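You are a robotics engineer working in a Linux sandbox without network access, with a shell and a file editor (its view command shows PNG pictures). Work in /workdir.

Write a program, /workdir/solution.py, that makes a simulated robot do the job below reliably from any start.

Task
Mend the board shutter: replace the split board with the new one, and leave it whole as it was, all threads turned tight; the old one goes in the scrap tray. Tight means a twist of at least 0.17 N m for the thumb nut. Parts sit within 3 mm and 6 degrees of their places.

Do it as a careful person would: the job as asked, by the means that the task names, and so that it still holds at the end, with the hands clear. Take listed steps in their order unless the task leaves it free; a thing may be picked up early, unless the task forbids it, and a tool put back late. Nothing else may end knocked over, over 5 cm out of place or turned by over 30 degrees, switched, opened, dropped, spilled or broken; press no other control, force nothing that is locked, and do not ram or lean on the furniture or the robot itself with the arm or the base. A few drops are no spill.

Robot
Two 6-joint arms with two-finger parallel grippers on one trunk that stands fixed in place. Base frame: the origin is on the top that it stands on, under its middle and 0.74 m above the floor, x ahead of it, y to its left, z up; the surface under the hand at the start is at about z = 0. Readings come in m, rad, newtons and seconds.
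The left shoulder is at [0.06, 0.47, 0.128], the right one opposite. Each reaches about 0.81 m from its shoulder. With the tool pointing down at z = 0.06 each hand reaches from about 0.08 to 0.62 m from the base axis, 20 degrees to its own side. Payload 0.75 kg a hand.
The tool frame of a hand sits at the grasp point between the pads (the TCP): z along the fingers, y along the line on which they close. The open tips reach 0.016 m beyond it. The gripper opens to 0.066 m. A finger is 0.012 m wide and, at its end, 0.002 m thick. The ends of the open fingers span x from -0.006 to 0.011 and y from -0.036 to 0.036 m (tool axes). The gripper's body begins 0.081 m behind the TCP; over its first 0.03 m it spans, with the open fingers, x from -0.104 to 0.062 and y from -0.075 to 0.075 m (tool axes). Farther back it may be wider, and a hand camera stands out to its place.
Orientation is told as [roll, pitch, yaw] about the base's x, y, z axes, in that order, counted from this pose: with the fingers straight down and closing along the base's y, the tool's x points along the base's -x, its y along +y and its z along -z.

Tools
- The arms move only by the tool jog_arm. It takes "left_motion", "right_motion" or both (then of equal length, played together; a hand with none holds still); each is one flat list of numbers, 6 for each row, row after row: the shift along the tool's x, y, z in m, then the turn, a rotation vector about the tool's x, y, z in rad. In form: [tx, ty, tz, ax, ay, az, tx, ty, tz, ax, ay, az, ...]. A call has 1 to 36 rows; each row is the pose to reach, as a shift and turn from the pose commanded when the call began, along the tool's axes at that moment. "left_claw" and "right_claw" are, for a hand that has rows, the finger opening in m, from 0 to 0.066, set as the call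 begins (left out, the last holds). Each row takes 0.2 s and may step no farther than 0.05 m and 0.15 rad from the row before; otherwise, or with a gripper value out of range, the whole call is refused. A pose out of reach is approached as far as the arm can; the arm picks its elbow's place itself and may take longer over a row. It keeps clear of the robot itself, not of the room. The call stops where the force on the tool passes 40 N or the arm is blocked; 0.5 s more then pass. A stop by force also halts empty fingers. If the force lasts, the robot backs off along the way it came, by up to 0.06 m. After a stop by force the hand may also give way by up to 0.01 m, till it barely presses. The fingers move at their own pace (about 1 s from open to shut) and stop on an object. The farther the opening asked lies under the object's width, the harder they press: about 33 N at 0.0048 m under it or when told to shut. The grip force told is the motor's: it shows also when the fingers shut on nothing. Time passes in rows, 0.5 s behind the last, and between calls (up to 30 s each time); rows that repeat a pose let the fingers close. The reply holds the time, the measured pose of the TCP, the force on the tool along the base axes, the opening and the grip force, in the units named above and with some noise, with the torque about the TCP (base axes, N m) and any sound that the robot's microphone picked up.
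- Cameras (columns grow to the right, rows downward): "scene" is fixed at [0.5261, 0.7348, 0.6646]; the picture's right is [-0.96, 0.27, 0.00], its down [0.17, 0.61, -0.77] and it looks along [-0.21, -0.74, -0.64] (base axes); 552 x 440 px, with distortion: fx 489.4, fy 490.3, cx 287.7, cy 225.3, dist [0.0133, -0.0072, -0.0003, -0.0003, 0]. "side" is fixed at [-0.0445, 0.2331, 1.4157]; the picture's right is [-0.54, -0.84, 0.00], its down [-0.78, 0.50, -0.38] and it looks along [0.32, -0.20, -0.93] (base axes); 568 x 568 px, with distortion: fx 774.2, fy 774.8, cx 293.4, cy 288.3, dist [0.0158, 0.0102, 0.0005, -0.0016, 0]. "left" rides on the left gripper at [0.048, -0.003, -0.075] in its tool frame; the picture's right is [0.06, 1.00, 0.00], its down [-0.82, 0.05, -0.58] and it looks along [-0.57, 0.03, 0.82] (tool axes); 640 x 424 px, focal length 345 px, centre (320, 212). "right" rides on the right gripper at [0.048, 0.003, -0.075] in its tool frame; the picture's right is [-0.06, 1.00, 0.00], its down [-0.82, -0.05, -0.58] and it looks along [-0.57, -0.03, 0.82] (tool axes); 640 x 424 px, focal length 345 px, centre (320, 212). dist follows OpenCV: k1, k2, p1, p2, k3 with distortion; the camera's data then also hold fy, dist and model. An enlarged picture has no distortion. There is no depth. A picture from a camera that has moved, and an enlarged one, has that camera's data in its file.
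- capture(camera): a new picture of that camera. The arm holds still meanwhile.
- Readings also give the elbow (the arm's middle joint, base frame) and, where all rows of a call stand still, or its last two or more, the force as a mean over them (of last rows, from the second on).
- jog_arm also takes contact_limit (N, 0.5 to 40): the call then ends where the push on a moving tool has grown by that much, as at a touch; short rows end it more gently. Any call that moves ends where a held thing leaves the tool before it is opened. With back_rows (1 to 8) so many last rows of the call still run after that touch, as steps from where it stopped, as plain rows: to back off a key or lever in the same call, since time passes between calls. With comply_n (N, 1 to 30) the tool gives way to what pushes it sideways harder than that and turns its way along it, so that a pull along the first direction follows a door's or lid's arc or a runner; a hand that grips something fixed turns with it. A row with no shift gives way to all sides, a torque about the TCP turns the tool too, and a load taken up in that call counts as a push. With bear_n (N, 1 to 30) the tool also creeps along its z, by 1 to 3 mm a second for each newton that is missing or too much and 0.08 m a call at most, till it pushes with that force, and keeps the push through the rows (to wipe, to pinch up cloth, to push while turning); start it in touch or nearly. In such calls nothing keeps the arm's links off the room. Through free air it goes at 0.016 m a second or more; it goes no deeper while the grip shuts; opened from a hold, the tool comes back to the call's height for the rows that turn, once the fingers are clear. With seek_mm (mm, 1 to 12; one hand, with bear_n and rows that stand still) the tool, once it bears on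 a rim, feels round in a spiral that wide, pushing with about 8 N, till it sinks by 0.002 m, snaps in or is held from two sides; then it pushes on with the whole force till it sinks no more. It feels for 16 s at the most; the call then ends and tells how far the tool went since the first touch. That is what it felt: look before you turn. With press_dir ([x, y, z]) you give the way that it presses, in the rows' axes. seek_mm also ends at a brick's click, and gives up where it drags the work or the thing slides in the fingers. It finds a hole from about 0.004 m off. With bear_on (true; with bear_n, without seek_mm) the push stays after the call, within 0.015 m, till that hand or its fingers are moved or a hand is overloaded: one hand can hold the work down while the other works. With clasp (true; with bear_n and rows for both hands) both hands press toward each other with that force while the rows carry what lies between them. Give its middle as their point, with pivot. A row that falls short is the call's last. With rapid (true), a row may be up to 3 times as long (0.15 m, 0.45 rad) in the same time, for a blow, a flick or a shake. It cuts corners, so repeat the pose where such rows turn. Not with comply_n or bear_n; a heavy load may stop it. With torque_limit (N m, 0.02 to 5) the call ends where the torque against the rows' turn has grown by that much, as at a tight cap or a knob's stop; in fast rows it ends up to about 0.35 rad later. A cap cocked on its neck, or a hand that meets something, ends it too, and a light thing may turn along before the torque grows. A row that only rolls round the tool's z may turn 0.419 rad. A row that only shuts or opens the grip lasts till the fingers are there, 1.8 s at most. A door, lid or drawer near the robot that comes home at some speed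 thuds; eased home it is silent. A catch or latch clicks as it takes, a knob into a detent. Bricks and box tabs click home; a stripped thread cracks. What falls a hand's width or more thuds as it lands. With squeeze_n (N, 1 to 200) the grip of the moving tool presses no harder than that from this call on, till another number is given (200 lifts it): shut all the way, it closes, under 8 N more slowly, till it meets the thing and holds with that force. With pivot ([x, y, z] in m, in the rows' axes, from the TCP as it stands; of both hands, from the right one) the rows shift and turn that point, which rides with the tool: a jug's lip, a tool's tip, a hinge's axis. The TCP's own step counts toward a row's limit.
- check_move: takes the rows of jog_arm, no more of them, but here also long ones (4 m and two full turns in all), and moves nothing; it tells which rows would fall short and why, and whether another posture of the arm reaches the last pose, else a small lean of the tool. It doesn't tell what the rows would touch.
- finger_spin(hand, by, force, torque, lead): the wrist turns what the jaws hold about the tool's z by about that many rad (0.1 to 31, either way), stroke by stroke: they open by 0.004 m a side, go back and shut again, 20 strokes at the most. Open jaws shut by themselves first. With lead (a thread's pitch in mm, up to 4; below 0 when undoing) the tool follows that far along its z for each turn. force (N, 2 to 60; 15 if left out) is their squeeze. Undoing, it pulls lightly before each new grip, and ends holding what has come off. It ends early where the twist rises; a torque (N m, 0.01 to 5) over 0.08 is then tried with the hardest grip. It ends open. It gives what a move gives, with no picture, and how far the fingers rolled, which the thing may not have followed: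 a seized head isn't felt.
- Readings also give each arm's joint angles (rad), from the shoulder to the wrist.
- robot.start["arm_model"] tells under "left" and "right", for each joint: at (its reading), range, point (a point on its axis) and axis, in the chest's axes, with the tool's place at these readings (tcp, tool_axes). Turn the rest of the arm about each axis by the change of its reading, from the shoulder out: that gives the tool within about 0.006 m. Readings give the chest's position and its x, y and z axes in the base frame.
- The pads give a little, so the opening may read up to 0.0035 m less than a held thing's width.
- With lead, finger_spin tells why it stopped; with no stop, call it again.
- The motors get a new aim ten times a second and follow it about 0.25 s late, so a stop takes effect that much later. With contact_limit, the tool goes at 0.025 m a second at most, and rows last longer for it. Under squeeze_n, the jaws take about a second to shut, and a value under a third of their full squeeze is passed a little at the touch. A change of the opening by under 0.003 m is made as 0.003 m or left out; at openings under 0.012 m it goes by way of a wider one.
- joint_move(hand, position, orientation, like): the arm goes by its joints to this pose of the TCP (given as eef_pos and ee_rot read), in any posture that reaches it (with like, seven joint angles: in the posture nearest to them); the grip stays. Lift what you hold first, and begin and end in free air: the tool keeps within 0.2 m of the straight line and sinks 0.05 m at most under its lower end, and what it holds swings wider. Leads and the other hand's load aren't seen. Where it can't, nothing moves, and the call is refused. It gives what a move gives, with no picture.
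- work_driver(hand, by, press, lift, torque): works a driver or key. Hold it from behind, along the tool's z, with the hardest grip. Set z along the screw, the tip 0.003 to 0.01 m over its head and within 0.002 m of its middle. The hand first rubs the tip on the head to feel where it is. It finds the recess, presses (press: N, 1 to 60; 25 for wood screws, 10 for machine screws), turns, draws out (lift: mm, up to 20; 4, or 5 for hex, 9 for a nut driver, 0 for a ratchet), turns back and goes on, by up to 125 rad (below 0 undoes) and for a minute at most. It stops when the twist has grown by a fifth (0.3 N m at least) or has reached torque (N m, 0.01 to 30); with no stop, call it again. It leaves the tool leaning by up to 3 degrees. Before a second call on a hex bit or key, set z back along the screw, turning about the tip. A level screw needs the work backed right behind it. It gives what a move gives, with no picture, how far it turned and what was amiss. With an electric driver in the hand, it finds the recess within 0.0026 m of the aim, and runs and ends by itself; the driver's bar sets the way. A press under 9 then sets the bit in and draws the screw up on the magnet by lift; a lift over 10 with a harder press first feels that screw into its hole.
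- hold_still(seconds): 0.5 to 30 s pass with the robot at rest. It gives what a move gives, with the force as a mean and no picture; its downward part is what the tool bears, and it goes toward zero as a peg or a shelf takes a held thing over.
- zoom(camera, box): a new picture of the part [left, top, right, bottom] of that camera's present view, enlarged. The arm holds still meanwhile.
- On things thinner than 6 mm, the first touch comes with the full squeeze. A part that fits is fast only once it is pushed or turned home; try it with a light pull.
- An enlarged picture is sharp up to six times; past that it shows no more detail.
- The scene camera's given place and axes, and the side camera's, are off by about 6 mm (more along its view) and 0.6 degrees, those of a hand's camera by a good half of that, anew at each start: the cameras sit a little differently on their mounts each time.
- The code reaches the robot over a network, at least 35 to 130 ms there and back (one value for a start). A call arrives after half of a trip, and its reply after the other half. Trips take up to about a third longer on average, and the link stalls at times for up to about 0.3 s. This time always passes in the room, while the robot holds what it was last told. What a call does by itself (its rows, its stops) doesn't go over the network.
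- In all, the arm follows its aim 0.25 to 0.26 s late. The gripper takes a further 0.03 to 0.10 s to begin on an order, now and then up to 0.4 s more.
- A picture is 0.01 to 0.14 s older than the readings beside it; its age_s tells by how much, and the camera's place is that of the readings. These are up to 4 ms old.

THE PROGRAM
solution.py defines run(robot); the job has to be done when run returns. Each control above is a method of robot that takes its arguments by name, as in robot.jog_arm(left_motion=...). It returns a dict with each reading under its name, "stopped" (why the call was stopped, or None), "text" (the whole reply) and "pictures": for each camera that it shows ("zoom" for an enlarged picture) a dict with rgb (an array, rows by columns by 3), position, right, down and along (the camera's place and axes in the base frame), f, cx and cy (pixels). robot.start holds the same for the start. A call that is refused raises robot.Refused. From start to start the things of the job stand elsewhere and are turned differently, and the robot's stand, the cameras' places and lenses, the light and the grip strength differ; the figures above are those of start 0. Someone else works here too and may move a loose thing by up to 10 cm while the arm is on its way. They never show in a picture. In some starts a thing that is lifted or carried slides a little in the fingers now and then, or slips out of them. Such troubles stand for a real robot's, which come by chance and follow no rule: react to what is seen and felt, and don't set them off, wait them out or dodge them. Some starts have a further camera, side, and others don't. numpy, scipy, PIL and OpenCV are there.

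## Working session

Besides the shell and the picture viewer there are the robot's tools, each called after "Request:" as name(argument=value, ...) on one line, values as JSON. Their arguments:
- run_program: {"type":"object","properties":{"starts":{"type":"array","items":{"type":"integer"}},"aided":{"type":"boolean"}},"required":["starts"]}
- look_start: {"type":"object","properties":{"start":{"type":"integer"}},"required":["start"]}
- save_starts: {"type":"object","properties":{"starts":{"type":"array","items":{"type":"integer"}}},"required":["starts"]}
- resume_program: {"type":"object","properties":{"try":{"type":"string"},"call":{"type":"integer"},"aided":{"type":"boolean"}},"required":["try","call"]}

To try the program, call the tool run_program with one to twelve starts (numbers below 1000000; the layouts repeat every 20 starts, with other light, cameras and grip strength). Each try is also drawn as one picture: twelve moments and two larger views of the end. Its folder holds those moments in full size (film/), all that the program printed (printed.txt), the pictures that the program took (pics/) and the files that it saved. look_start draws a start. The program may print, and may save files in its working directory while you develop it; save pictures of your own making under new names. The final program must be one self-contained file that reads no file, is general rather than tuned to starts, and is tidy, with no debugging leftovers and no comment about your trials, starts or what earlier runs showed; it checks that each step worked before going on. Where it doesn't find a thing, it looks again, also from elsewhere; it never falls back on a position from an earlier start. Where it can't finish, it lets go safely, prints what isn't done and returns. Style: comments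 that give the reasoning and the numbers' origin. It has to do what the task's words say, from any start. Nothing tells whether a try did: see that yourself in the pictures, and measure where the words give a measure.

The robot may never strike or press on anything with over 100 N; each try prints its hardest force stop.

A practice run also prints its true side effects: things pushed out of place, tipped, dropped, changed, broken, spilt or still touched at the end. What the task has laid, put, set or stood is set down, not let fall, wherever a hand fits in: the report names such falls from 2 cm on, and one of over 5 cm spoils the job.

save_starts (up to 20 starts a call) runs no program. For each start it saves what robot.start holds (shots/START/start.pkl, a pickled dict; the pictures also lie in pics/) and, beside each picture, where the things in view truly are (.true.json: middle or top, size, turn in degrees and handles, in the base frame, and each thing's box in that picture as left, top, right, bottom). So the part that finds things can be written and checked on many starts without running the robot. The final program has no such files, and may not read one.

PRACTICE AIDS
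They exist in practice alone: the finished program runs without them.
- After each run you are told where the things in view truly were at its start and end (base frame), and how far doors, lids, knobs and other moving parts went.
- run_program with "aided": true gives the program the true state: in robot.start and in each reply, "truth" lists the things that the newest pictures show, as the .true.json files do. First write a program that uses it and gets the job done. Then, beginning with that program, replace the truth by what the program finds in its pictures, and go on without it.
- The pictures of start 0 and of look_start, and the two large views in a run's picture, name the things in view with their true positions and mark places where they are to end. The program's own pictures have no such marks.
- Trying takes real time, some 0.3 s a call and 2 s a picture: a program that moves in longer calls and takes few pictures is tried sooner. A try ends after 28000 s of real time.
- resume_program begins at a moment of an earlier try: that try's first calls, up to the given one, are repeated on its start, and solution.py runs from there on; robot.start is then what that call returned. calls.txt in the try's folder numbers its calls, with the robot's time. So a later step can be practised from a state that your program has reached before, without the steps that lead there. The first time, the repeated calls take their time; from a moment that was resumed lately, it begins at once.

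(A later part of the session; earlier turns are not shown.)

```bash
cd /workdir; cat dev/vision.py
```

```text
from dev.geom import *


# ---------------------------------------------------------------- pictures and edges

def greenness(c):
    return (c[..., 1] - c[..., 0]) / (c[..., 1] + c[..., 0] + 12)


def blueness(c):
    return (c[..., 2] + 3) / (c.sum(-1) + 9)


def brightness(c):
    return np.log(c.sum(-1) / 3 + 12)


def goldness(c):
    return (c[..., 0] - c[..., 2]) / (c[..., 0] + c[..., 2] + 20)


# For each kind of edge: colour measures, one of which falls from the inside to the outside by at least so much
# (a negative number: it rises). Only differences across an edge are used, so a colour cast drops out.
KINDS = {
    'green': [(greenness, 0.05)],
    'paint': [(greenness, 0.05), (brightness, 0.15)],
    'red': [(greenness, -0.12)],
    'bright': [(brightness, 0.12)],
    'pale': [(brightness, 0.05)],
    'dark': [(brightness, -0.2)],
    'rim': [(brightness, -0.15), (brightness, 0.15)],
    'gold': [(goldness, 0.1)],
    'iron': [(blueness, 0.022), (brightness, -0.25), (greenness, -0.045)],
    'steel': [(blueness, 0.03)],
    'worn': [(greenness, 0.04), (brightness, 0.2)],
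}


# The colours that iron and brass can have, with room for a colour cast. Goldness is about 0.15 on iron, 0.4 on
# bare wood and 0.65 on brass; greenness is about 0.05 on the paint, -0.07 on iron and -0.5 on the red tray.
SURFACES = {
    'iron': lambda c: (goldness(c) < 0.28) & (greenness(c) < 0.01) & (c.mean(-1) < 125),
    'gold': lambda c: (goldness(c) > 0.45) & (greenness(c) > -0.35),
}


def contrast(kind, inside, outside):
    """The step between two colours, in units of the least that counts as an edge of this kind."""
    return np.max([(measure(inside) - measure(outside)) / least for measure, least in KINDS[kind]], 0)


class View:
    """One picture, freed of distortion, and where its camera stood."""

    def __init__(self, pic, camera):
        self.camera = camera
        self.f = pic['f']
        self.c = np.array([pic['cx'], pic['cy']]) - 0.5  # pixel centres lie on whole numbers here
        self.img = pic['rgb'].astype(np.float32)
        self.h, self.w = self.img.shape[:2]
        if pic.get('dist') is not None:
            K = [np.array([[self.f, 0, self.c[0]], [0, fy, self.c[1]], [0, 0, 1]]) for fy in (pic.get('fy', self.f), self.f)]
            self.img = cv2.undistort(self.img, K[0], np.array(pic['dist'], float), None, K[1])
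        self.free = np.ones((self.h, self.w), bool)
        self.shows_shutter = False

    def project(self, Y):
        return Y[..., :2] / np.maximum(Y[..., 2:], 1e-3) * self.f + self.c

    def sees(self, Y, margin=4):
        uv = self.project(Y)
        ok = (Y[..., 2] > 0.02) & (uv > margin).all(-1) & (uv < (self.w - 1 - margin, self.h - 1 - margin)).all(-1)
        ij = np.where(ok[..., None], np.rint(uv), 0).astype(int)
        return ok & self.free[ij[..., 1], ij[..., 0]]

    def sample(self, uv):
        grid = uv.reshape(len(uv), -1, 2).astype(np.float32)
        out = cv2.remap(self.img, grid, None, cv2.INTER_LINEAR, borderMode=cv2.BORDER_REPLICATE)
        return out.reshape(uv.shape[:-1] + (3,))

    def find_edges(self, uv, normal, kinds, reach):
        """Along each normal, the offset in pixels of the nearest good edge of its kind, and whether there is one."""
        n = len(uv)
        s = np.arange(-np.ceil(reach) - 4, np.ceil(reach) + 4.01, 0.5)
        side = np.c_[-normal[:, 1], normal[:, 0]]
        across = uv[:, None] + s[:, None] * normal[:, None]
        colour = self.sample(across[:, :, None] + np.arange(-2, 3)[:, None] * side[:, None, None]).mean(2)
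        fall = np.zeros((n, len(s)))
        for kind in set(kinds):
            c = colour[kinds == kind]
            fall[kinds == kind, 4:-4] = contrast(kind, c[:, :-8], c[:, 8:])
        slope = np.zeros((n, len(s)))
        slope[:, 2:-2] = np.linalg.norm(colour[:, 4:] - colour[:, :-4], axis=2)
        peak = (slope >= np.roll(slope, 1, 1)) & (slope > np.roll(slope, -1, 1)) & (slope > 4) & (np.abs(s) <= reach)
        score = np.where(peak & (fall > 1), np.minimum(fall, 2.5) * np.exp(-(s / reach) ** 2), 0)
        k = np.clip(score.argmax(1), 4, len(s) - 5)
        i = np.arange(n)
        a, b, c = slope[i, k - 1], slope[i, k], slope[i, k + 1]
        fine = 0.25 * (a - c) / np.minimum(a - 2 * b + c, -1e-6)
        return s[k] + np.clip(fine, -0.5, 0.5), score.max(1) > 0


class Edges:
    """Points on a thing's edges: place, direction along the edge, a direction out of the thing, kind and weight."""

    def __init__(self):
        self.rows = []

    def add(self, X, along, out, kind, sigma):
        """One edge. Its points share most of their error (sigma, in m), so together they count as few."""
        self.rows.append((X, np.broadcast_to(along, X.shape), np.broadcast_to(out, X.shape),
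                          np.full(len(X), kind, 'U8'), np.full(len(X), sigma), np.full(len(X), len(self.rows))))

    def line(self, a, b, out, kind, sigma, gap=0.004):
        a, b = np.asarray(a, float), np.asarray(b, float)
        n = max(int(np.linalg.norm(b - a) / gap), 2)
        self.add(a + (b - a) * ((np.arange(n) + 0.5) / n)[:, None], unit(b - a), out, kind, sigma)

    def ring(self, centre, r, kind, sigma, n=12):
        a = 2 * np.pi * (np.arange(n) + 0.5) / n
        out = np.c_[np.cos(a), np.sin(a), 0 * a]
        self.add(np.asarray(centre) + r * out, np.c_[-out[:, 1], out[:, 0], 0 * a], out, kind, sigma)

    def rod(self, eye, a, b, r, kind, sigma, n=24):
        """A cylinder's outline: two lines where the sight grazes it, the far rim of an end that shows and the
        near rim of one that doesn't, which its shadow blurs."""
        a, b = np.asarray(a, float), np.asarray(b, float)
        axis = unit(b - a)
        aside = np.cross(axis, eye - a)
        v = unit(aside)
        u = np.cross(v, axis)
        half = np.arccos(min(r / max(np.linalg.norm(aside), 1e-6), 1))  # of the wall that faces the eye
        for end, way in ((a, -axis), (b, axis)):
            shows = (eye - end) @ way > 0
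            middle, span, count = (np.pi, np.pi - half, n) if shows else (0, half, n // 2)
            if span > 0.3:
                angles = middle + span * (2 * (np.arange(count)[:, None] + 0.5) / count - 1)
                out = np.cos(angles) * u + np.sin(angles) * v
                self.add(end + r * out, np.cross(axis, out), out, kind, sigma if shows else 2.5 * sigma)
        for sign in (-1, 1) if half > 0.3 else ():
            out = np.cos(half) * u + sign * np.sin(half) * v
            self.line(a + r * out, b + r * out, out, kind, 2 * sigma)

    def omit(self, eye, lo, hi):
        """Drop the points so far whose line of sight meets this box, before them or behind."""
        shown = [~blocked(eye, 2 * row[0] - eye, lo, hi) for row in self.rows]
        self.rows = [tuple(column[keep] for column in row) for row, keep in zip(self.rows, shown)]

    def slab(self, eye, f, lo, hi, kind, sigma, bevel, corner=0.003, creases=False):
        """A box seen from above: its top edges against the background or, where a side shows, that side's foot."""
        for axis in (0, 1):
            for sign, at in ((-1, lo[axis]), (1, hi[axis])):
                out = np.eye(3)[axis] * sign
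                a, b = np.array(lo, float), np.array(hi, float)
                a[axis] = b[axis] = at
                a[1 - axis] += corner
                b[1 - axis] -= corner
                front, height = (eye[axis] - at) * sign, eye[2] - hi[2]
                # A rounded edge shows its outline a little inside the sharp corner.
                slant = np.arctan2(abs(front), abs(height))
                inset = bevel * (1 - 1 / (np.cos(slant) + np.sin(slant)))
                side_px = f * (hi[2] - lo[2]) * front / (front ** 2 + height ** 2)
                if side_px < 0.5:
                    shift = inset * (out + [0, 0, 1])
                    self.line([*a[:2], hi[2]] - shift, [*b[:2], hi[2]] - shift, out, kind, sigma)
                else:
                    shift = inset * (out - [0, 0, 1])
                    blurred = 2 if side_px > 4 else 6
                    self.line([*a[:2], lo[2]] - shift, [*b[:2], lo[2]] - shift, out, kind, blurred * sigma)
                    if creases and side_px > 4:
                        shift = 0.3 * bevel * (out + [0, 0, 1])
                        self.line([*a[:2], hi[2]] - shift, [*b[:2], hi[2]] - shift, out, 'bright', 2 * sigma)


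def outline(shape, eye, f):
    edges = Edges()
    shape.outline(edges, eye, f)
    return [np.concatenate(column) for column in zip(*edges.rows)]


def corners(lo, hi):
    return np.stack(np.meshgrid(*zip(lo, hi)), -1).reshape(8, 3)


def blocked(eye, X, lo, hi):
    """Whether the box lo..hi lies between each point X and the eye."""
    d = eye - X
    d = np.where(np.abs(d) < 1e-9, 1e-9, d)
    t0, t1 = (np.asarray(lo) - X) / d, (np.asarray(hi) - X) / d
    return np.maximum(np.minimum(t0, t1).max(1), 0) < np.minimum(np.maximum(t0, t1).min(1), 1)


class Fit:
    """A shape's pose, the information (inverse covariance) of a step in its own axes, and how many of the edge
    points that ought to show were found: their count, their share, the count of those that fix it in the weaker
    of its two level directions, and the count of those with a colour inside that the thing can't have."""

    def __init__(self, T, info, count=0, share=0.0, least=0, stained=0):
        self.T, self.info, self.count, self.share, self.least, self.stained = T, info, count, share, least, stained

    @property
    def merit(self):
        return self.count * self.share ** 2


def match(view, T, shape, screens, reach):
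    """Pair the shape's visible edge points, at pose T, with edges in the picture."""
    M = inv(view.camera) @ T
    eye = inv(M)[:3, 3]
    X, along, out, kinds, sigma, group = outline(shape, eye, view.f)
    Y = apply(M, X)
    ok = view.sees(Y)
    for S, boxes in [(np.eye(4), shape.covers)] + [(inv(s.T) @ T, s.shape.boxes) for s in screens]:
        for lo, hi in boxes:
            ok &= ~blocked(apply(S, eye), apply(S, X), lo, hi)
    X, along, out, kinds, sigma, group, Y = (a[ok] for a in (X, along, out, kinds, sigma, group, Y))
    if len(X) < 6:
        return None
    uv = view.project(Y)
    t = unit(view.project(apply(M, X + 1e-4 * along)) - uv)
    normal = np.c_[t[:, 1], -t[:, 0]]
    normal *= np.sign(((view.project(apply(M, X + 1e-4 * out)) - uv) * normal).sum(1))[:, None]
    d, found = view.find_edges(uv, normal, kinds, reach)
    # An edge is good to 0.3 px plus its model's error, and counts as three independent points at most.
    px = np.hypot(0.3, sigma * view.f / Y[:, 2])
    crowd = np.maximum(np.bincount(group)[group] / 3, 1)
    inside = view.sample(uv - 5 * normal)
    stained = np.any([(kinds == kind) & ~fits(inside) for kind, fits in SURFACES.items()], 0)
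    return (view, X, uv + d[:, None] * normal, normal), (out, found, px, crowd, stained)


def misses(T, view, X, target, normal):
    """By how many pixels each point X misses its edge, followed by the change of that with a step of T."""
    M = inv(view.camera) @ T
    Y = apply(M, X)
    g = view.f / Y[:, 2:] * np.c_[normal, -(normal * Y[:, :2]).sum(1) / Y[:, 2]] @ M[:3, :3]
    return np.c_[((view.project(Y) - target) * normal).sum(1), g, np.cross(X, g)]


def fit(views, shape, T, prior, screens=(), reach=8, home=None):
    """Refine a shape's pose T by its edges, looking reach pixels far at first. prior is the information of a step
    from home (T, if left out); screens are things that may hide it."""
    home = T if home is None else home
    reaches = [r for r in (40, 25, 15, 8, 4) if r <= reach] + [2.5, 2.5]
    for reach in reaches:
        matches = [pairs for pairs in (match(view, T, shape, screens, reach) for view in views) if pairs]
        if not matches:
            return Fit(home, np.zeros((6, 6)))
        out, found, px, crowd, stained = map(np.concatenate, zip(*(facts for _, facts in matches)))
        scale = np.maximum(px, reach / 4)
        for _ in range(4):
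            rows = np.concatenate([misses(T, *pairs) for pairs, _ in matches])
            r, J = rows[:, 0], rows[:, 1:]
            w = found / (1 + (r / (1.5 * scale)) ** 2) ** 2 / (scale ** 2 * crowd)
            info = J.T @ (J * w[:, None])
            T = T @ nudge(-np.linalg.solve(info + prior, J.T @ (w * r) + prior @ step_of(inv(home) @ T)))
    good = found & (np.abs(r) < np.maximum(1.2, 2 * px))
    # A long thing that has slid along itself still matches most of its outline, so each way is judged by itself.
    facing = out[:, :2] ** 2
    shares = (good @ facing + 1) / (facing.sum(0) + 1.5)
    result = Fit(T, info, int(good.sum()), min(good.mean(), 1.15 * shares.min()), (good @ facing).min(), stained[good].sum())
    result.debug = {id(p[0]): (p[0].project(apply(inv(p[0].camera) @ T, p[1])), p[2], g) for (p, _), g in zip(matches, np.split(good, np.cumsum([len(p[1]) for p, _ in matches])))}  # dev
    return result


def best_fit(views, shape, T, prior, screens=(), reach=8, home=None, tries=12, enough=0.85):
    """A fit from T and, until one finds enough, more of them from poses scattered as the prior allows."""
    home = T if home is None else home
    best = fit(views, shape, T, prior, screens, reach, home)
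    for step in np.random.default_rng(0).multivariate_normal(np.zeros(6), np.linalg.inv(prior), tries):
        if best.share > enough:
            break
        best = max(best, fit(views, shape, home @ nudge(step), prior, screens, reach, home), key=lambda f: f.merit)
    return best


def search(view, shape, centre, radius, screens=(), rolls=(), most=3):
    """The likeliest poses of a shape whose lowest point is at the centre's height, within radius of it: lying
    level, or rolled by one of these rotation vectors. The picture is laid flat on the plane of the shape's top,
    and the outline is slid and turned over it."""
    size = max(np.hypot(*np.abs(box).max(0)[:2]) for box in shape.boxes)
    cell = max(min(size / 12, 0.003), radius / 120)
    plane = centre[2] + shape.top
    n, pad = int(radius / cell), int(1.5 * size / cell) + 8
    ticks = np.arange(-n - pad, n + pad + 1) * cell
    ground = np.stack(np.meshgrid(centre[0] + ticks, centre[1] + ticks, [plane], indexing='ij'), -1)[:, :, 0]
    Y = apply(inv(view.camera), ground)
    colour = cv2.GaussianBlur(view.sample(view.project(Y)), (3, 3), 0.6)
    eye, seen = view.camera[:3, 3], view.sees(Y)
    for screen in screens:
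        for lo, hi in screen.shape.boxes:
            seen[seen] = ~blocked(apply(inv(screen.T), eye), apply(inv(screen.T), ground[seen]), lo, hi)
    seen = cv2.erode(np.uint8(seen), np.ones((5, 5))) > 0
    responses = {}

    def response(kind, k):
        # How much each cell looks like an edge that faces way k of 16; what is hidden counts as a weak maybe.
        if (kind, k) not in responses:
            d = np.rint(1.6 * np.array([np.cos(k * np.pi / 8), np.sin(k * np.pi / 8)])).astype(int)
            inside = np.roll(colour, d, (0, 1))
            step = contrast(kind, inside, np.roll(colour, -d, (0, 1)))
            if kind in SURFACES:
                step[~SURFACES[kind](inside)] = -1
            step = cv2.dilate(np.float32(np.clip(step / 2, -0.5, 1)), np.ones((2, 2)))
            responses[kind, k] = np.where(seen, step, np.float32(0.2))
        return responses[kind, k]

    def on_plane(X):
        return (eye + (X - eye) * (plane - eye[2]) / (X[:, 2:] - eye[2]) - centre)[:, :2]

    def scores(T):
        X, along, out, kinds = outline(shape, apply(inv(T), eye), 0)[:4]
        spots, along, out = (on_plane(apply(T, X + 1e-4 * d)) for d in (0, along, out))
        normal = (along - spots)[:, ::-1] * (1, -1)
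        normal *= np.sign((normal * (out - spots)).sum(1))[:, None]
        offsets = np.clip(np.rint(spots / cell).astype(int) + pad, 0, 2 * pad)
        ways = np.rint(np.arctan2(normal[:, 1], normal[:, 0]) * 8 / np.pi).astype(int) % 16
        some = range(0, len(X), len(X) // 90 + 1)
        total = np.zeros((2 * n + 1,) * 2, np.float32)
        for i in some:
            a, b = offsets[i]
            total += response(kinds[i], ways[i])[a:a + 2 * n + 1, b:b + 2 * n + 1]
        return total / len(some)

    poses = []
    search.scores = []  # dev
    for roll, period in [((0, 0, 0), shape.period)] + [(roll, 2 * np.pi) for roll in rolls]:
        lying = pose(R=rot(roll))
        lying = raised(lying, -min(apply(lying, corners(*box))[:, 2].min() for box in shape.boxes))
        turned = [flat(*centre, yaw) @ lying for yaw in np.arange(0, period + 1e-9, 1.5 * cell / size)]
        best, which = np.full((2 * n + 1,) * 2, -1.0, np.float32), np.zeros((2 * n + 1,) * 2, int)
        for k, T in enumerate(turned):
            score = scores(T)
            which[score > best] = k
            best = np.maximum(best, score)
        peaks = np.argwhere((best >= cv2.dilate(best, np.ones((7, 7)))) & (best > 0.25))
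        for peak in sorted(peaks, key=lambda p: -best[tuple(p)])[:most]:
            poses.append(flat(*(peak - n) * cell) @ turned[which[tuple(peak)]])
            search.scores.append(best[tuple(peak)])  # dev
    return poses


def spread(*sigmas):
    """The information matrix of independent errors of these sizes."""
    return np.diag(1 / np.array(sigmas, float) ** 2)


def adjoint(T):
    """Carries a step in the axes of T into the axes that T is given in."""
    R, p = T[:3, :3], T[:3, 3]
    A = np.zeros((6, 6))
    A[:3, :3] = A[3:, 3:] = R
    A[:3, 3:] = np.cross(p, R.T).T
    return A


def carried(info, T):
    """Information about a step in the axes of T, told for the axes that T is given in."""
    A = adjoint(inv(T))
    return A.T @ info @ A
```

```bash
cd /workdir; cat dev/arm.py
```

```text
from dev.shapes import *


# ---------------------------------------------------------------- the hand and its camera

# Corners of one finger in tool axes, y counted from its inner face; measured in the hand cameras' pictures.
TIP_NEAR, TIP_FAR, TIP_OUTER = (0.00835, 0, 0.016), (-0.00155, 0, 0.016), (0.00835, 0.002, 0.016)
ROOT_FAR, ROOT_OUTER = (-0.0213, 0.0054, -0.04), (0.01975, 0.02586, -0.04)
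FINGER_HULLS = (
    (TIP_NEAR, TIP_FAR, TIP_OUTER, ROOT_FAR, ROOT_OUTER, (-0.0266, 0.0068, -0.055), (-0.03, 0.05, -0.055)),
    (ROOT_OUTER, (0.01975, 0.008, -0.04), (0.01975, 0.07, -0.04), (-0.03, 0.07, -0.04), (-0.03, 0.02, -0.04)))
OPEN = 0.066


def finger_points(points, gap, sign):
    return (np.array(points, float) + (0, gap / 2, 0)) * (1, sign, 1)


def hand_points(gap):
    """Points all over the fingers and on the front of the gripper's body, in tool axes."""
    tip = np.array([(x, y, TIP) for x in (-0.0016, 0.0034, 0.0084) for y in (0, 0.002)])
    root = np.array([(x, y, -0.04) for x in (-0.0213, 0, 0.0198) for y in (0.005, 0.026)])
    finger = np.r_[np.linspace(tip, root, 15).reshape(-1, 3), [(x, 0.05, -0.05) for x in (-0.03, 0.02)]]
    body = [(x, y, -0.081) for x in np.linspace(-0.104, 0.062, 7) for y in np.linspace(-0.075, 0.075, 7)]
    return np.r_[finger_points(finger, gap, 1), finger_points(finger, gap, -1), body]


class Fingers:
    """The fingers' outline as the hand's own camera sees it, in tool axes."""
    covers = ()

    def __init__(self, gap):
        self.gap = gap

    def outline(self, edges, eye, f):
        for sign in (-1, 1):
            for a, b, t0, t1, out in ((ROOT_OUTER, TIP_OUTER, 0.3, 0.97, (1, 0, 0)),
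                                      (TIP_NEAR, TIP_FAR, 0.15, 0.85, (0, -1, 0)),
                                      (TIP_FAR, ROOT_FAR, 0.03, 0.8, (0, -1, 0))):
                a, b = finger_points((a, b), self.gap, sign)
                edges.line(a + t0 * (b - a), a + t1 * (b - a), np.multiply(out, (1, sign, 1)), 'dark', 0.0, 0.002)


class Chain:
    """The arm's six turning joints as robot.start tells them."""

    def __init__(self, model, chest):
        self.moving = [i for i, axis in enumerate(model['axis']) if np.linalg.norm(axis) > 0.5]
        self.at = np.array(model['at'])[self.moving]
        self.range = np.array(model['range'])[self.moving]
        self.point = apply(chest, np.array(model['point'])[self.moving])
        self.axis = unit(np.array(model['axis'])[self.moving] @ chest[:3, :3].T)
        self.tool = chest @ pose(model['tcp'], Rotation.from_matrix(np.array(model['tool_axes']).T).as_matrix())
        self.spin = np.sign(self.axis[5] @ self.tool[:3, 2])  # the two arms' last joints count opposite ways

    def forward(self, q):
        """The tool's pose and each joint's point and axis."""
        turns = Rotation.from_rotvec(self.axis * (q - self.at)[:, None]).as_matrix()
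        T, points, axes = np.eye(4), [], []
        for p, a, R in zip(self.point, self.axis, turns):
            points.append(apply(T, p))
            axes.append(T[:3, :3] @ a)
            T = T @ pose(p - R @ p, R)
        return T @ self.tool, np.array(points), np.array(axes)

    def jacobian(self, q):
        """The tool's step, in its own axes, for a turn of each joint."""
        T, points, axes = self.forward(q)
        return np.c_[np.cross(axes, T[:3, 3] - points) @ T[:3, :3], axes @ T[:3, :3]].T

    def load(self, q):
        """The weight's torque on each joint, with rough masses (kg) for the links of such an arm."""
        T, points, axes = self.forward(q)
        middles = np.r_[(points[1:5] + points[2:6]) / 2, [apply(T, (0, 0, -0.1))]]
        weights = np.outer((0.8, 0.35, 0.4, 0.2, 0.6), (0, 0, -9.8))
        return np.array([axes[j] @ np.cross(middles[max(j - 1, 0):] - points[j], weights[max(j - 1, 0):]).sum(0)
                         for j in range(6)])


class Arm:
    """One arm. All poses are true ones in the job's frame: the gap between reading and truth is modelled as joint
    offsets, sag under weight, a shift of the arm's foot and one of the tool, and is learnt from pictures."""

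    ERROR_SIZE = np.r_[[0.04] * 6, 1e-5, 0.002, 0.005, 0.012, 0.012, 1e-5, [0.004] * 3, [0.008] * 3, [0.0004] * 3, [0.003] * 3]
    BAND = np.array([2.5, 7, 5, 1, 1, 1.5]) * 1e-3  # rad by which friction lets each joint rest off its aim

    def __init__(self, link, side):
        self.link, self.side = link, side
        start = link.last
        chest = pose(start['chest position'], np.array(start['chest axes']).T)
        self.chain = Chain(start['arm_model'][side], chest)
        self.sign = 1 if side == 'left' else -1
        # The camera's mount as the robot's description gives it; find_mount refines it.
        self.mount = pose((0.0479, -0.003 * self.sign, -0.0747),
                          rot((0, 0, -0.0597 * self.sign)) @ rot((0, -0.6129, 0)) @ rot((0, 0, np.pi / 2)))
        self.base = np.eye(4)
        self.error = np.zeros(24)
        self.cov = np.diag(self.ERROR_SIZE ** 2)
        self.fixed_at = self.view = None
        self.lead = np.zeros(6)
        self.held = self.grasp = None  # the thing in the fingers, and the Grip that it was taken with
        self.hold = self.likely_hold = None  # its pose in tool axes as last seen, and as it was taken or slid to
        self.hold_seen = False

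    def reading(self, name):
        return self.link.last[self.side + '_' + name]

    @property
    def q(self):
        return np.array(self.reading('joint angles'))[self.chain.moving]

    @property
    def gap(self):
        return self.reading('finger_gap')

    @property
    def force(self):
        return self.base[:3, :3] @ self.reading('wrist_force')

    def read_pose(self):
        return pose(self.reading('eef_pos'), Rotation.from_euler('xyz', self.reading('ee_rot')).as_matrix() @ DOWN)

    def model(self, q, error=None):
        """The tool's true pose at joint readings q."""
        e = self.error if error is None else error
        bent = self.chain.forward(q + e[:6] + e[6:12] * self.chain.load(q))[0]
        return self.base @ nudge(e[12:18]) @ bent @ nudge(e[18:24])

    def where(self):
        return self.model(self.q)

    def track(self):
        """Note where the held thing is now."""
        if self.held:
            self.held.T = self.where() @ self.hold

    def solve(self, H, q):
        """Joint readings near q at which the tool truly is at H, or None."""
        for _ in range(40):
            miss = step_of(inv(self.model(q)) @ H)
            if np.abs(miss).max() < 2e-5:
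                inside = (q > self.chain.range[:, 0] + 0.02) & (q < self.chain.range[:, 1] - 0.02)
                return q if inside.all() else None
            J = self.chain.jacobian(q)
            turn = np.linalg.solve(J.T @ J + 1e-5 * np.eye(6), J.T @ miss)
            q = q + turn * min(1, 0.3 / np.abs(turn).max())
        return None

    # ---- seeing

    def camera(self):
        return self.where() @ self.mount

    def look(self):
        """A picture from this hand, with the fingers masked."""
        picture = self.link.call('capture', camera=self.side)['pictures'][self.side]
        self.view = self.mask_fingers(View(picture, self.camera()))
        return self.view

    def look_closer(self, X):
        """The part of that picture round the point X, enlarged four times."""
        size = np.array((self.view.w, self.view.h))
        corner = np.int32(np.clip(self.view.project(apply(inv(self.camera()), X)) - size / 8, 0, 0.75 * size))
        reply = self.link.call('zoom', camera=self.side, box=np.r_[corner, corner + size // 4].tolist())
        return self.mask_fingers(View(reply['pictures']['zoom'], self.camera()))

    def mask_fingers(self, view):
        hidden = np.zeros((view.h, view.w), np.uint8)
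        for sign in (-1, 1):
            for hull in FINGER_HULLS:
                uv = view.project(apply(inv(self.mount), finger_points(hull, self.gap, sign)))
                cv2.fillConvexPoly(hidden, cv2.convexHull(np.int32(uv)), 1)
        view.free = cv2.dilate(hidden, np.ones((11, 11), np.uint8)) == 0
        return view

    def find_mount(self, pictures):
        """Fit the camera's mount to the fingers' outline. The mount is off by some 3.5 mm and 0.3 degrees. A fit
        that has taken a finger's inner edge for an outer one still finds two thirds, so nearly all is asked."""
        view = View(pictures[self.side], self.mount)
        prior = carried(spread(*[0.0035] * 3, *[0.005] * 3), self.mount)
        best = best_fit([view], Fingers(self.gap), np.eye(4), prior, reach=25, tries=200, enough=0.95)
        self.link.say('mount', self.side, '%.2f' % best.share, best.count, mm(step_of(best.T)))  # dev
        if best.share > 0.85:
            self.mount = inv(best.T) @ self.mount
        return best.share > 0.85

    def tool_cov(self):
        """How unsure the tool's true pose is just now (a step in tool axes), and its change with the error model."""
        q = self.q
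        here = inv(self.model(q))
        J = np.array([step_of(here @ self.model(q, self.error + d)) for d in np.eye(24) * 1e-5]).T / 1e-5
        return J @ self.cov @ J.T, J

    def encoder_cov(self):
        """The encoders count in steps of 1.5 mrad, which is 0.44 mrad rms."""
        J = self.chain.jacobian(self.q)
        return J @ J.T * 0.0005 ** 2

    def doubt(self, at, shift, turn):
        """Allow that the job's frame lies otherwise than thought, by so much shift and turn about a point."""
        A = adjoint(inv(self.base) @ pose(at))
        self.cov[12:18, 12:18] += A @ np.diag(np.r_[shift, turn] ** 2) @ A.T

    def drift(self):
        """Let the model give a little as the hand travels, for it isn't exact."""
        H = self.where()
        way = 0.0 if self.fixed_at is None else np.linalg.norm(step_of(inv(self.fixed_at) @ H) * (1, 1, 1, .1, .1, .1))
        self.doubt(H[:3, 3], [0.0001 + 0.003 * way] * 3, [0.0004 + 0.01 * way] * 3)
        self.fixed_at = H

    def learn(self, H, info):
        """Take in that the tool truly is at H, known as well as info tells (a Kalman step, iterated)."""
        before = self.error.copy()
        L = np.linalg.cholesky(info + 1e-3 * np.eye(6)).T
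        noise = np.eye(6) + L @ self.encoder_cov() @ L.T
        for _ in range(3):
            J = L @ self.tool_cov()[1]
            gain = self.cov @ J.T @ np.linalg.inv(J @ self.cov @ J.T + noise)
            self.error = before + gain @ (L @ step_of(inv(self.where()) @ H) + J @ (self.error - before))
        self.cov = self.cov - gain @ J @ self.cov
        self.cov = (self.cov + self.cov.T) / 2

    # ---- moving

    def jog(self, path, claw=None, touching=False, **options):
        """Play a path of joint aims. Rows count from the last aim, which leads the readings only while the hand
        presses on something; in free air every move ends with the aim amid the friction's dead band."""
        first = inv(self.chain.forward(self.q + self.lead)[0])
        rows = [float(v) for q in path for v in step_of(first @ self.chain.forward(q)[0])]
        if claw is not None:
            options[self.side + '_claw'] = float(claw)
        reply = self.link.call('jog_arm', **{self.side + '_motion': rows}, **options)
        self.lead = path[-1] - self.q if touching and not reply['stopped'] else np.zeros(6)
        return reply

    def drive(self, goals, claw=None, **options):
        """Go through these joint readings, each joint's aim led by its friction; the last row lets that lead go.
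        Tells why the move was stopped, if it was."""
        path, last, way = [], self.q, np.zeros(6)
        for q in goals:
            turned = np.abs(q - last) > 0.001
            way = np.where(turned, np.sign(q - last), way)
            last = np.where(turned, q, last)
            path.append(q + way * self.BAND)
        while len(path) > 33:  # a call takes 36 rows
            stopped = self.jog(path[:24], claw, touching=True, **options)['stopped']
            if stopped:
                return stopped
            path = path[24:]
        return self.jog(path + [path[-1]] * 2 + [goals[-1]], claw, **options)['stopped']

    def follow(self, poses, claw=None, **options):
        goals = [self.q]
        for H in poses:
            goals.append(self.solve(H, goals[-1]))
            if goals[-1] is None:
                raise Trouble('the %s arm does not reach %s' % (self.side, np.round(H[:3, 3], 3)))
        return self.drive(goals[1:], claw, **options)

    def move(self, H, stride=0.03, claw=None):
        self.follow(between(self.where(), H, stride), claw)

    def posture(self, H):
        """Joint readings for a pose with the fingers about straight down, elbow up, or None if out of reach."""
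        dx, dy = apply(inv(self.base), H[:3, 3])[:2] - self.chain.point[0, :2]
        turn = np.arctan2(dy, dx) * self.chain.axis[0, 2]
        q = np.array([turn, 0.4, 1.0, 0.0, 1.8, 0.0])
        level = self.model(q)
        q[5] = wrap(heading(level) - heading(H)) * self.chain.spin
        return self.solve(H, q)

    def bearing(self, H):
        """The heading of a tool at H, counted so that it doesn't jump within the wrist's range."""
        dx, dy = (H[:3, 3] - apply(self.base, self.chain.point[0]))[:2]
        return np.arctan2(dy, dx) + wrap(heading(H) - np.arctan2(dy, dx))

    def elbow_out(self, q):
        """How far the elbow stands out sideways beyond the shoulder, where there may be a wall."""
        points = self.chain.forward(q)[1]
        return (points[2, 1] - points[1, 1]) * self.sign

    def settle(self, H, allow, tries, point=np.eye(4)):
        """Bring the tool to H within allow: shift and turn, in the job's axes, of a point that rides with it."""
        for _ in range(tries):
            q = self.q
            here = self.model(q) @ point
            A = np.kron(np.eye(2), here[:3, :3]) / np.array(allow)[:, None]
            miss = A @ step_of(inv(here) @ H @ point)
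            if np.abs(miss).max() < 1 or np.linalg.norm(self.force) > 20:  # there, or up against something
                break
            J = A @ adjoint(inv(point)) @ self.chain.jacobian(q)
            turn = np.linalg.solve(J.T @ J + np.eye(6) / 0.01 ** 2, J.T @ miss)
            way = np.clip(turn / 0.001, -1, 1)
            self.jog([q + turn + way * self.BAND] * 2 + [q + turn])

    def take_weight(self, weight):
        """Let the next move aim higher by as much as shoulder and elbow (200 and 130 N m a rad) sag under it."""
        levers = -self.where()[2, :3] @ self.chain.jacobian(self.q)[:3]
        self.lead = weight * levers * (0, 1 / 200, 1 / 130, 0, 0, 0)

    def press(self, H, above, beyond, allow):
        """Come down on the pose H from so far above it, and aim so far beyond it. Only the shoulder's joint turns
        for that, since the friction of the others then keeps the aim that has been settled."""
        q = self.solve(H, self.q)
        if q is None:
            raise Trouble('the %s arm does not reach %s' % (self.side, np.round(H[:3, 3], 3)))
        up = np.eye(6)[1] / (H[:3, :3] @ self.chain.jacobian(q)[:3, 1])[2]  # turn for each metre of height
        start = self.model(q + above * up)
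        self.move(start, 0.01)
        self.settle(start, allow, 6, self.hold)
        self.link.say('hover', mm(((self.where() - start) @ self.hold)[:3, 3]), mm(rotvec(self.where()[:3, :3] @ start[:3, :3].T)))  # dev
        q = self.q - np.sign(up) * self.BAND
        self.jog([q - depth * up for depth in np.linspace(0, above + beyond, 7)[1:]], touching=True)

    def sink(self, depth):
        """Aim that much lower, again by the shoulder's joint alone."""
        q = self.q + self.lead
        q[1] -= depth / (self.where()[:3, :3] @ self.chain.jacobian(self.q)[:3, 1])[2]
        self.jog([q] * 2, touching=True)

    @property
    def twist(self):
        """The last joint's angle, counted about the tool's z: the way that tightens is positive."""
        return self.q[5] * self.chain.spin

    def roll(self, twist, claw=None, stride=0.41, **options):
        """Set the fingers, then turn the last joint alone to this twist."""
        q, angle = self.q + self.lead, (twist - self.twist) * self.chain.spin
        n = int(abs(angle) / stride) + 1
        return self.jog([q + (0, 0, 0, 0, 0, angle * i / n) for i in range(claw is None, n + 1)], claw, **options)

    def creep(self, angle):
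        """Aim the last joint a little farther, and wait, so that the torque is read as a mean."""
        self.jog([self.q + self.lead + (0, 0, 0, 0, 0, angle * self.chain.spin)] * 3, touching=True)

    def set_fingers(self, claw):
        self.jog([self.q + self.lead], claw)
```

```bash
cd /workdir; cat dev/shapes.py; cat dev/run.py dev/run_dev.py dev/link.py dev/link_dev.py dev/head.py dev/off.py; cat mk ed.py rep.py
```

```text
from dev.vision import *


# ---------------------------------------------------------------- the parts
# Sizes are those of the real parts. Each part's origin lies on its underside. The job's frame is the shutter's:
# origin on the table under its middle, y along the boards. A shape tells its outline, boxes that it fills, covers
# (boxes that hide its own outline), its top's height and the turn after which it looks the same (0 if round).
# A loose part also tells its weight in N, its grips, and rolls: ways in which it may lie after a fall.

JIG_TOP, LEDGE_TOP, BOARD_TOP, STRAP_TOP, STUD_TOP, DOWEL_TOP = 0.012, 0.030, 0.044, 0.048, 0.059, 0.040
STUD_X, STUD_Y = 0.071, 0.105  # studs at (+-x, +-y), dowels and the boards' holes at (0, +-y)
TIP = 0.016  # the fingertips' reach beyond the TCP
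PADS = pose((0.0034, 0, 0.011))  # the middle of what the pads touch, in tool axes


def box(x, y, z, margin=0.0):
    """A box from three ranges; a single number is a range about zero."""
    ranges = np.array([(-r, r) if np.isscalar(r) else r for r in (x, y, z)], float)
    return ranges.T + np.outer((-1, 1), (margin, margin, 0))


class Grip:
    """A way to take a part: the tool's pose in its axes, its width between the pads, and a cost that is 0 for
    the best way. A round part may be taken with any spin about its axis."""

    def __init__(self, T, width, cost, spin=0.0):
        self.T, self.width, self.cost, self.spin = T, width, cost, spin
        self.opening = min(width + 0.012, 0.064)  # a board's fingers then have 4 mm to spare in the 16 mm gaps

    def aim(self, T):
        """The tool's pose for a part at T. A tilt under 0.06 rad is within what a picture gets wrong."""
        return (levelled(T) if tilt_of(T) < 0.06 else T) @ flat(0, 0, 0, self.spin) @ self.T


def bar_grips(axes, width, thickness, places, reaches):
    """Grips from each of a bar's four sides. axes lie in its middle with x along it; places along it and the tips'
    reaches past the near face are listed best first."""
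    sizes = (width, thickness)
    return [Grip(axes @ pose(R=rot((side * np.pi / 2, 0, 0))) @ tool_at(x, 0, sizes[1 - side % 2] / 2 + TIP - reach),
                 sizes[side % 2], 40 * abs(x - places[0]) + rank)
            for side in range(4) for x in places for rank, reach in enumerate(reaches)]


class Frame:
    """The two sound boards, which stay on the ledges, and their studs."""
    top, period, rolls = BOARD_TOP, np.pi, ()
    boards = [box((x - 0.0275, x + 0.0275), 0.17, (LEDGE_TOP, BOARD_TOP)) for x in (-STUD_X, STUD_X)]
    ledges = [box(0.0985, (y - 0.025, y + 0.025), (JIG_TOP, LEDGE_TOP)) for y in (-STUD_Y, STUD_Y)]
    studs = [box((x, x), (y, y), (BOARD_TOP, STUD_TOP), 0.003) for x in (-STUD_X, STUD_X) for y in (-STUD_Y, STUD_Y)]
    boxes = [b - (0, 0, 0.001) for b in boards + ledges] + studs
    covers = [box((x - 0.026, x + 0.026), 0.168, (0.031, 0.043)) for x in (-STUD_X, STUD_X)]
    covers += [box(0.0435, (y - 0.026, y + 0.026), (0.02, 0.032)) for y in (-STUD_Y, STUD_Y)]

    def outline(self, edges, eye, f):
        for lo, hi in self.boards:
            edges.slab(eye, f, lo, hi, 'green', 0.0001, 0.001, creases=True)


class NuttedFrame(Frame):
    """The same with the nuts on. While the hand's pose is still centimetres unsure, they keep a strap's edge from
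    passing for the boards' ends."""

    def outline(self, edges, eye, f):
        super().outline(edges, eye, f)
        for x in (-STUD_X, STUD_X):
            for y in (-STUD_Y, STUD_Y):
                edges.rod(eye, (x, y, STRAP_TOP + 0.004), (x, y, STRAP_TOP + 0.0153), 0.0123, 'gold', 0.0005)


class Board:
    top, period, weight = 0.014, np.pi, 1.5
    rolls = [(0, angle, 0) for angle in (0.35, 0.7, 1.2)]
    boxes, covers = [box(0.0275, 0.17, (0.0005, 0.0145), 0.001)], ()
    # Best taken with its middle between the pads; off balance, it would swivel if the grip gave.
    grips = [grip for yaw in (np.pi / 2, -np.pi / 2)
             for grip in bar_grips(flat(0, 0, 0.007, yaw), 0.055, 0.014, (0.004, 0.02, -0.012, 0.04), (0.011, 0.007))]

    def __init__(self, kind):
        self.kind = kind

    def outline(self, edges, eye, f):
        edges.slab(eye, f, (-0.0275, -0.17, 0), (0.0275, 0.17, self.top), self.kind, 0.00015, 0.001)
        for y in (-STUD_Y, STUD_Y):
            edges.ring((0, y, self.top), 0.005, 'dark', 0.0003)


class Strap:
    """The origin lies midway between the holes, x runs from the barrel to the arrow head."""
    top, period, weight = 0.004, 2 * np.pi, 3.0
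    rolls = [(angle, 0, 0) for angle in (-1.5, -1.0, -0.5, 0.5, 1.0, 1.5, np.pi)]
    boxes = [box((-0.128, 0.106), 0.017, (0.0005, 0.005), 0.001), box((-0.128, -0.11), 0.015, (0.0005, 0.018), 0.001)]
    covers = [box((-0.127, -0.111), 0.014, (0.005, 0.015))]
    # Best taken about where it balances; there the tips can reach 4 mm under it, into the gap between two boards.
    grips = bar_grips(flat(0, 0, 0.002), 0.030, 0.004, -0.0325 + np.array((0, 4, -4, 9, -9, 16, -16)) * MM, (0.008, 0.0055))

    def outline(self, edges, eye, f):
        edges.rod(eye, (-0.119, -0.015, 0.009), (-0.119, 0.015, 0.009), 0.009, 'iron', 0.0003, 8)
        edges.omit(eye, *box((-0.117, 0.1), 0.017, (-0.001, 0.005)))  # iron doesn't show against iron
        front, back = (self.top, 0) if eye[2] > self.top / 2 else (0, self.top)
        for s in (-1, 1):
            for a, b in (((-0.108, 0.015), (0.082, 0.015)), ((0.090, 0.0155), (0.104, 0.002))):
                a, b = np.multiply((a, b), (1, s))
                out = np.r_[unit(((a - b)[1] * s, (b - a)[0] * s)), 0]
                z, sigma = (back, 0.0003) if (eye[:2] - a) @ out[:2] > 0 else (front, 0.0001)
                edges.line((*a, z), (*b, z), out, 'iron', sigma)
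        for x in (-STUD_X, STUD_X):
            edges.ring((x, 0, front), 0.0038, 'rim', 0.0002, 10)


class Nut:
    """A knurled head on a narrower collar, 4 mm high."""
    top, period, weight = 0.016, 0, 0.5
    rolls = [(0, angle, 0) for angle in (0.7, np.pi / 2, 2.3, np.pi)]
    boxes, covers = [box(0.0125, 0.0125, (0.0005, 0.016), 0.001)], ()
    grips = [Grip(pose((0, 0, 0.01), rot((0, pitch * DEG, 0))) @ tool_at(0, 0, z), 0.0235, rank, spin * DEG)
             for pitch in (0, 30, -30, 60, -60, 90, -90, 120, -120, 150, -150)
             for spin in range(0, 360, 45) for rank, z in enumerate((0.0095, 0.0125))]

    def outline(self, edges, eye, f):
        edges.rod(eye, (0, 0, 0.004), (0, 0, 0.0153), 0.0123, 'gold', 0.00015)
        if not -0.02 < eye[2] < 0.036:  # seen from the side, the hole is a mere slit
            edges.ring((0, 0, self.top * (eye[2] > 0)), 0.00333, 'dark', 0.0001)
        if eye[2] < 0.03:
            edges.ring((0, 0, 0), 0.009, 'rim', 0.0004)


def basin(x, y, height):
    """The floor and the walls of an open box."""
    walls = [box((s * x, s * x), y, (0, height), 0.002) for s in (-1, 1)]
    walls += [box(x, (s * y, s * y), (0, height), 0.002) for s in (-1, 1)]
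    return [box(x, y, (0, 0.002))] + walls


class Tray:
    top, period, rolls = 0.030, np.pi, ()
    boxes, covers = basin(0.048, 0.1905, top), ()

    def outline(self, edges, eye, f):
        edges.slab(eye, f, (-0.05, -0.1925, 0), (0.05, 0.1925, self.top), 'red', 0.001, 0.003, 0.012)


class Dish:
    top, period, rolls = 0.014, np.pi / 2, ()
    boxes, covers = basin(0.058, 0.058, top), ()

    def outline(self, edges, eye, f):
        edges.slab(eye, f, (-0.06, -0.06, 0.006), (0.06, 0.06, self.top), 'steel', 0.001, 0.001, 0.012)


class Rests:
    """The two sticks on the jig that are meant for the straps."""
    top, period, rolls = 0.008, np.pi, ()
    boxes, covers = [box((x - 0.005, x + 0.005), 0.085, (0, 0.008)) for x in (-0.06, 0.06)], ()

    def outline(self, edges, eye, f):
        for lo, hi in self.boxes:
            edges.slab(eye, 0, lo, hi, 'pale', 0.0005, 0, 0.001)


class Thing:
    """A part or fixture: its shape, its pose as last known (None while it isn't), its place in the shutter, and
    where it may be laid meanwhile: a support, and a spot in that support's axes."""

    def __init__(self, name, shape, place=None, support=None, spot=None):
        self.name, self.shape, self.place, self.support, self.spot = name, shape, place, support, spot
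        self.T = None
        self.turned, self.tight = 0.0, False  # of a nut: how far it has been screwed on, and whether to the full twist

    @property
    def rest(self):
        return self.support.T @ self.spot

    def points(self, T):
        """Points 10 mm apart at most all over the thing, were it at T."""
        grids = [np.meshgrid(*(np.linspace(a, b, int((b - a) / 0.01) + 2) for a, b in zip(*box))) for box in self.shape.boxes]
        return apply(T, np.concatenate([np.stack(grid, -1).reshape(-1, 3) for grid in grids]))

    def middle(self):
        return apply(self.T, (0, 0, self.shape.top / 2))
from dev.job import *


def run(robot):
    job = Job(robot)
    troubles = (Trouble, Lost, robot.Refused)
    steps = job.steps()
    try:
        while steps:
            _, step, *parts = steps[0]
            step(*parts)
            del steps[0]
        print('The shutter is mended, and the split board lies in the scrap tray.')
    except troubles as why:
        print('Stopped: %s. Not done: %s.' % (why, '; '.join(what for what, *_ in steps)))
    for arm in job.arms:
        try:
            job.withdraw(arm)
        except troubles as why:
            print('The %s hand could not be taken clear: %s.' % (arm.side, why))
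from dev.job import *
import traceback, json
def run(robot):
    cfg=json.load(open('/workdir/dev/cfg.json'))
    job=None; done=0
    key='/workdir/ck/%.2f_%.4f.pkl'
    def name(r): return key%(r['time'],r['left_eef_pos'][0]+r['right_eef_pos'][1]+r['left_wrist_force'][0])
    def things(): return [job.frame,job.old,job.new,job.tray,job.dish,job.rests]+job.straps+job.nuts
    if robot.start['time']>1:
        import glob
        files=[f for f in glob.glob('/workdir/ck/*.pkl') if abs(float(os.path.basename(f).split('_')[0])-robot.start['time'])<0.35]
        print(files); st=pickle.load(open(cfg.get('ck') or max(files,key=os.path.getmtime),'rb')); done=st['done']
        robot.start.update(arm_model=st['start']['arm_model']); robot.start['pictures']=dict(st['start']['pictures'])
        job=Job(robot); job.link.n=st['n']
        for a,s in zip(job.arms,st['arms']):
            a.chain.__dict__.update(s.pop('chain')); a.__dict__.update(s)
        for t,s in zip(things(),st['things']): t.T=s['T']; t.turned=s['turned']; t.tight=s['tight']
        job.new.spot=st['things'][2]['spot']
    else: job=Job(robot)
    def keep(k):
        st=dict(done=k,n=job.link.n,start=dict(arm_model=robot.start['arm_model'],pictures={c:0 for c in robot.start['pictures']}),
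            arms=[{k:v for k,v in a.__dict__.items() if k not in('link','chain','held','grasp','drive','view')}|{'chain':dict(a.chain.__dict__)} for a in job.arms],
            things=[dict(T=t.T,turned=t.turned,tight=t.tight,spot=t.spot) for t in things()])
        pickle.dump(st,open(name(job.link.last),'wb'))
    try:
        for k,(what,step,*args) in enumerate(job.steps()):
            if k<done: continue
            if k>=cfg['until']: break
            if k: keep(k)
            job.link.say('=====',k,what,'cpu %.0f'%time.process_time())
            step(*args)
        for arm in job.arms: job.withdraw(arm)
        print('done at',job.link.last['time'])
    except Exception as e:
        job.link.say(traceback.format_exc()); print('FAILED',what,repr(e))
    finally:
        job.link.save()
from dev.geom import *


class Link:
    """The robot, and its newest readings."""

    def __init__(self, robot):
        self.robot, self.last = robot, dict(robot.start)

    def call(self, name, **arguments):
        reply = getattr(self.robot, name)(**arguments)
        self.last.update(reply)
        return reply
from dev.geom import *
import pickle, time, os
np.set_printoptions(suppress=True,linewidth=220)
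def mm(v,d=1): return np.round(np.asarray(v)*1e3,d)
class Link:
    def __init__(s,robot):
        s.robot=robot; s.last=dict(robot.start); s.n=0; s.log=[]; s.out=open('out.txt','w'); s.shots=0
    def call(s,name,**k):
        r=getattr(s.robot,name)(**k); s.n+=1
        s.last.update(r)
        pics={c:{a:b for a,b in p.items() if a!='rgb'} for c,p in r.get('pictures',{}).items()}
        s.log.append((name,k,{a:b for a,b in dict(s.last,pictures=pics).items() if a not in('arm_model','text')}))
        extra=[l for l in r['text'].split('\n') if 'ound' in l or 'heard' in l]
        if r['stopped'] or extra: s.say('   !',name,r['stopped'],*extra)
        return r
    def say(s,*a): print(s.n,'t%.0f'%s.last['time'],*a,file=s.out,flush=True)
    def show(s,view,fits,tag):
        im=(np.clip((view.img/255)**0.7,0,1)*255).astype(np.uint8)[:,:,::-1].copy()
        for F in fits:
            if not hasattr(F,'debug'): continue
            if id(view) not in F.debug: continue
            for u,ok in zip(F.debug[id(view)][0],F.debug[id(view)][2]):
                cv2.circle(im,tuple(int(x) for x in u*16),18,(255,255,0) if ok else (0,0,255),-1,cv2.LINE_AA,4)
        os.makedirs('ov',exist_ok=True); s.shots+=1
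        cv2.imwrite('ov_%03d_%s.jpg'%(s.n,tag.replace(' ','_')),im,[cv2.IMWRITE_JPEG_QUALITY,85])
    def note(s,**k):
        if s.log: s.log[-1][2].update(k)
    def save(s): pickle.dump(s.log,open('log.pkl','wb'))
"""Mend the board shutter: take off the four thumb nuts and the two straps, lay the split board in the scrap tray,
fit the new board over the dowels, put the straps back over their studs, and screw the nuts down tight.

The arms are soft, and their readings are millimetres and degrees off, while the holes have under a millimetre of
play. So every picture from a hand is matched, edge by edge, to the two sound boards; that tells where the hand
truly is, and an error model of each arm is learnt from it. The same picture tells how a part sits in the fingers.
After each step a picture has to show the part where it belongs. One that has slipped or been moved is looked for,
and taken up anew. Lengths are in m, angles in rad.
"""
"""offline helpers"""
from dev.job import *
from dev.tools import load2, hand_view, draw
from mont import mont
import pickle,time,io
class FakeRobot:
    def __init__(s,n): s.start=pickle.load(open(f'/workdir/shots/{n%20}/start.pkl','rb'))
def bench(n,y0):
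    import os; cwd=os.getcwd(); os.chdir('/tmp/dry'); job=Job(FakeRobot(n)); os.chdir(cwd)
    job.link.say=lambda *a: print(*a); job.link.show=lambda *a: None
    for a in job.arms: a.base=inv(flat(0.3,y0))
    job.frame.T=np.eye(4)
    for t in [job.old]+job.straps+job.nuts: t.T=t.place
    job.tray.T=flat(.17,.235,.012); job.dish.T=flat(0,-.31,.012); job.rests.T=flat(0,.325,.012); job.new.T=job.new.spot=flat(.171,-.22,.024)
    return job
python3 build.py ${1:-dev}
def ed(f,*pairs):
    p='/workdir/dev/'+f+'.py'; t=open(p).read()
    for a,b in zip(pairs[::2],pairs[1::2]):
        if isinstance(a,tuple):
            assert t.count(a[0])==1,(f,a[0],t.count(a[0])); i=t.index(a[0]); j=t.index(a[1],i) if a[1] else len(t); t=t[:i]+b+t[j:]
        else:
            assert t.count(a)==1,(f,a,t.count(a)); t=t.replace(a,b)
    open(p,'w').write(t)
"""Short report of the runs that match a glob: oddities only."""
import sys,re,glob,numpy as np
def arr(s): return np.array(s.split(),float)
for d in sorted(glob.glob('runs/'+sys.argv[1]+'*'),key=lambda d:(d[:8],int(d.split('start')[-1].split('_')[0]))):
    try: L=open(d+'/out.txt').read().split('\n')
    except Exception: print(d,'no log'); continue
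    print('#####',d,open(d+'/printed.txt').read().strip()[-150:])
    tries={}
    for l in L:
        odd=False
        if m:=re.search(r'confirm .*? (\d\.\d\d) (\d+) change \[(.*?)\]',l): odd=float(m[1])<.72 or np.abs(arr(m[3])[:3]).max()>3.5
        elif m:=re.search(r'hold .*? (\d\.\d\d) (\d+) change \[(.*?)\]',l): odd=float(m[1])<.72 or np.abs(arr(m[3])[:3]).max()>2 or abs(arr(m[3])[4])>45
        elif m:=re.search(r'fix \w+ (\d\.\d\d) (\d+) px (\S+) surprise \[(.*?)\]',l): odd=(float(m[1])<.7 and int(m[2])>20) or (np.abs(arr(m[4])).max()>2.5 and float(m[3])<15)
        elif m:=re.search(r'PRESSED (.*?) (\d+) \[',l): tries[m[1]]=tries.get(m[1],0)+1
        elif '   !' in l: odd='torque grew' not in l
        elif re.search(r'LOST|NOT |NO |Trouble|Error|ODD',l): odd=True
        if odd: print(l[:int(sys.argv[2]) if len(sys.argv)>2 else 190])
    print('presses',list(tries.values()))
```

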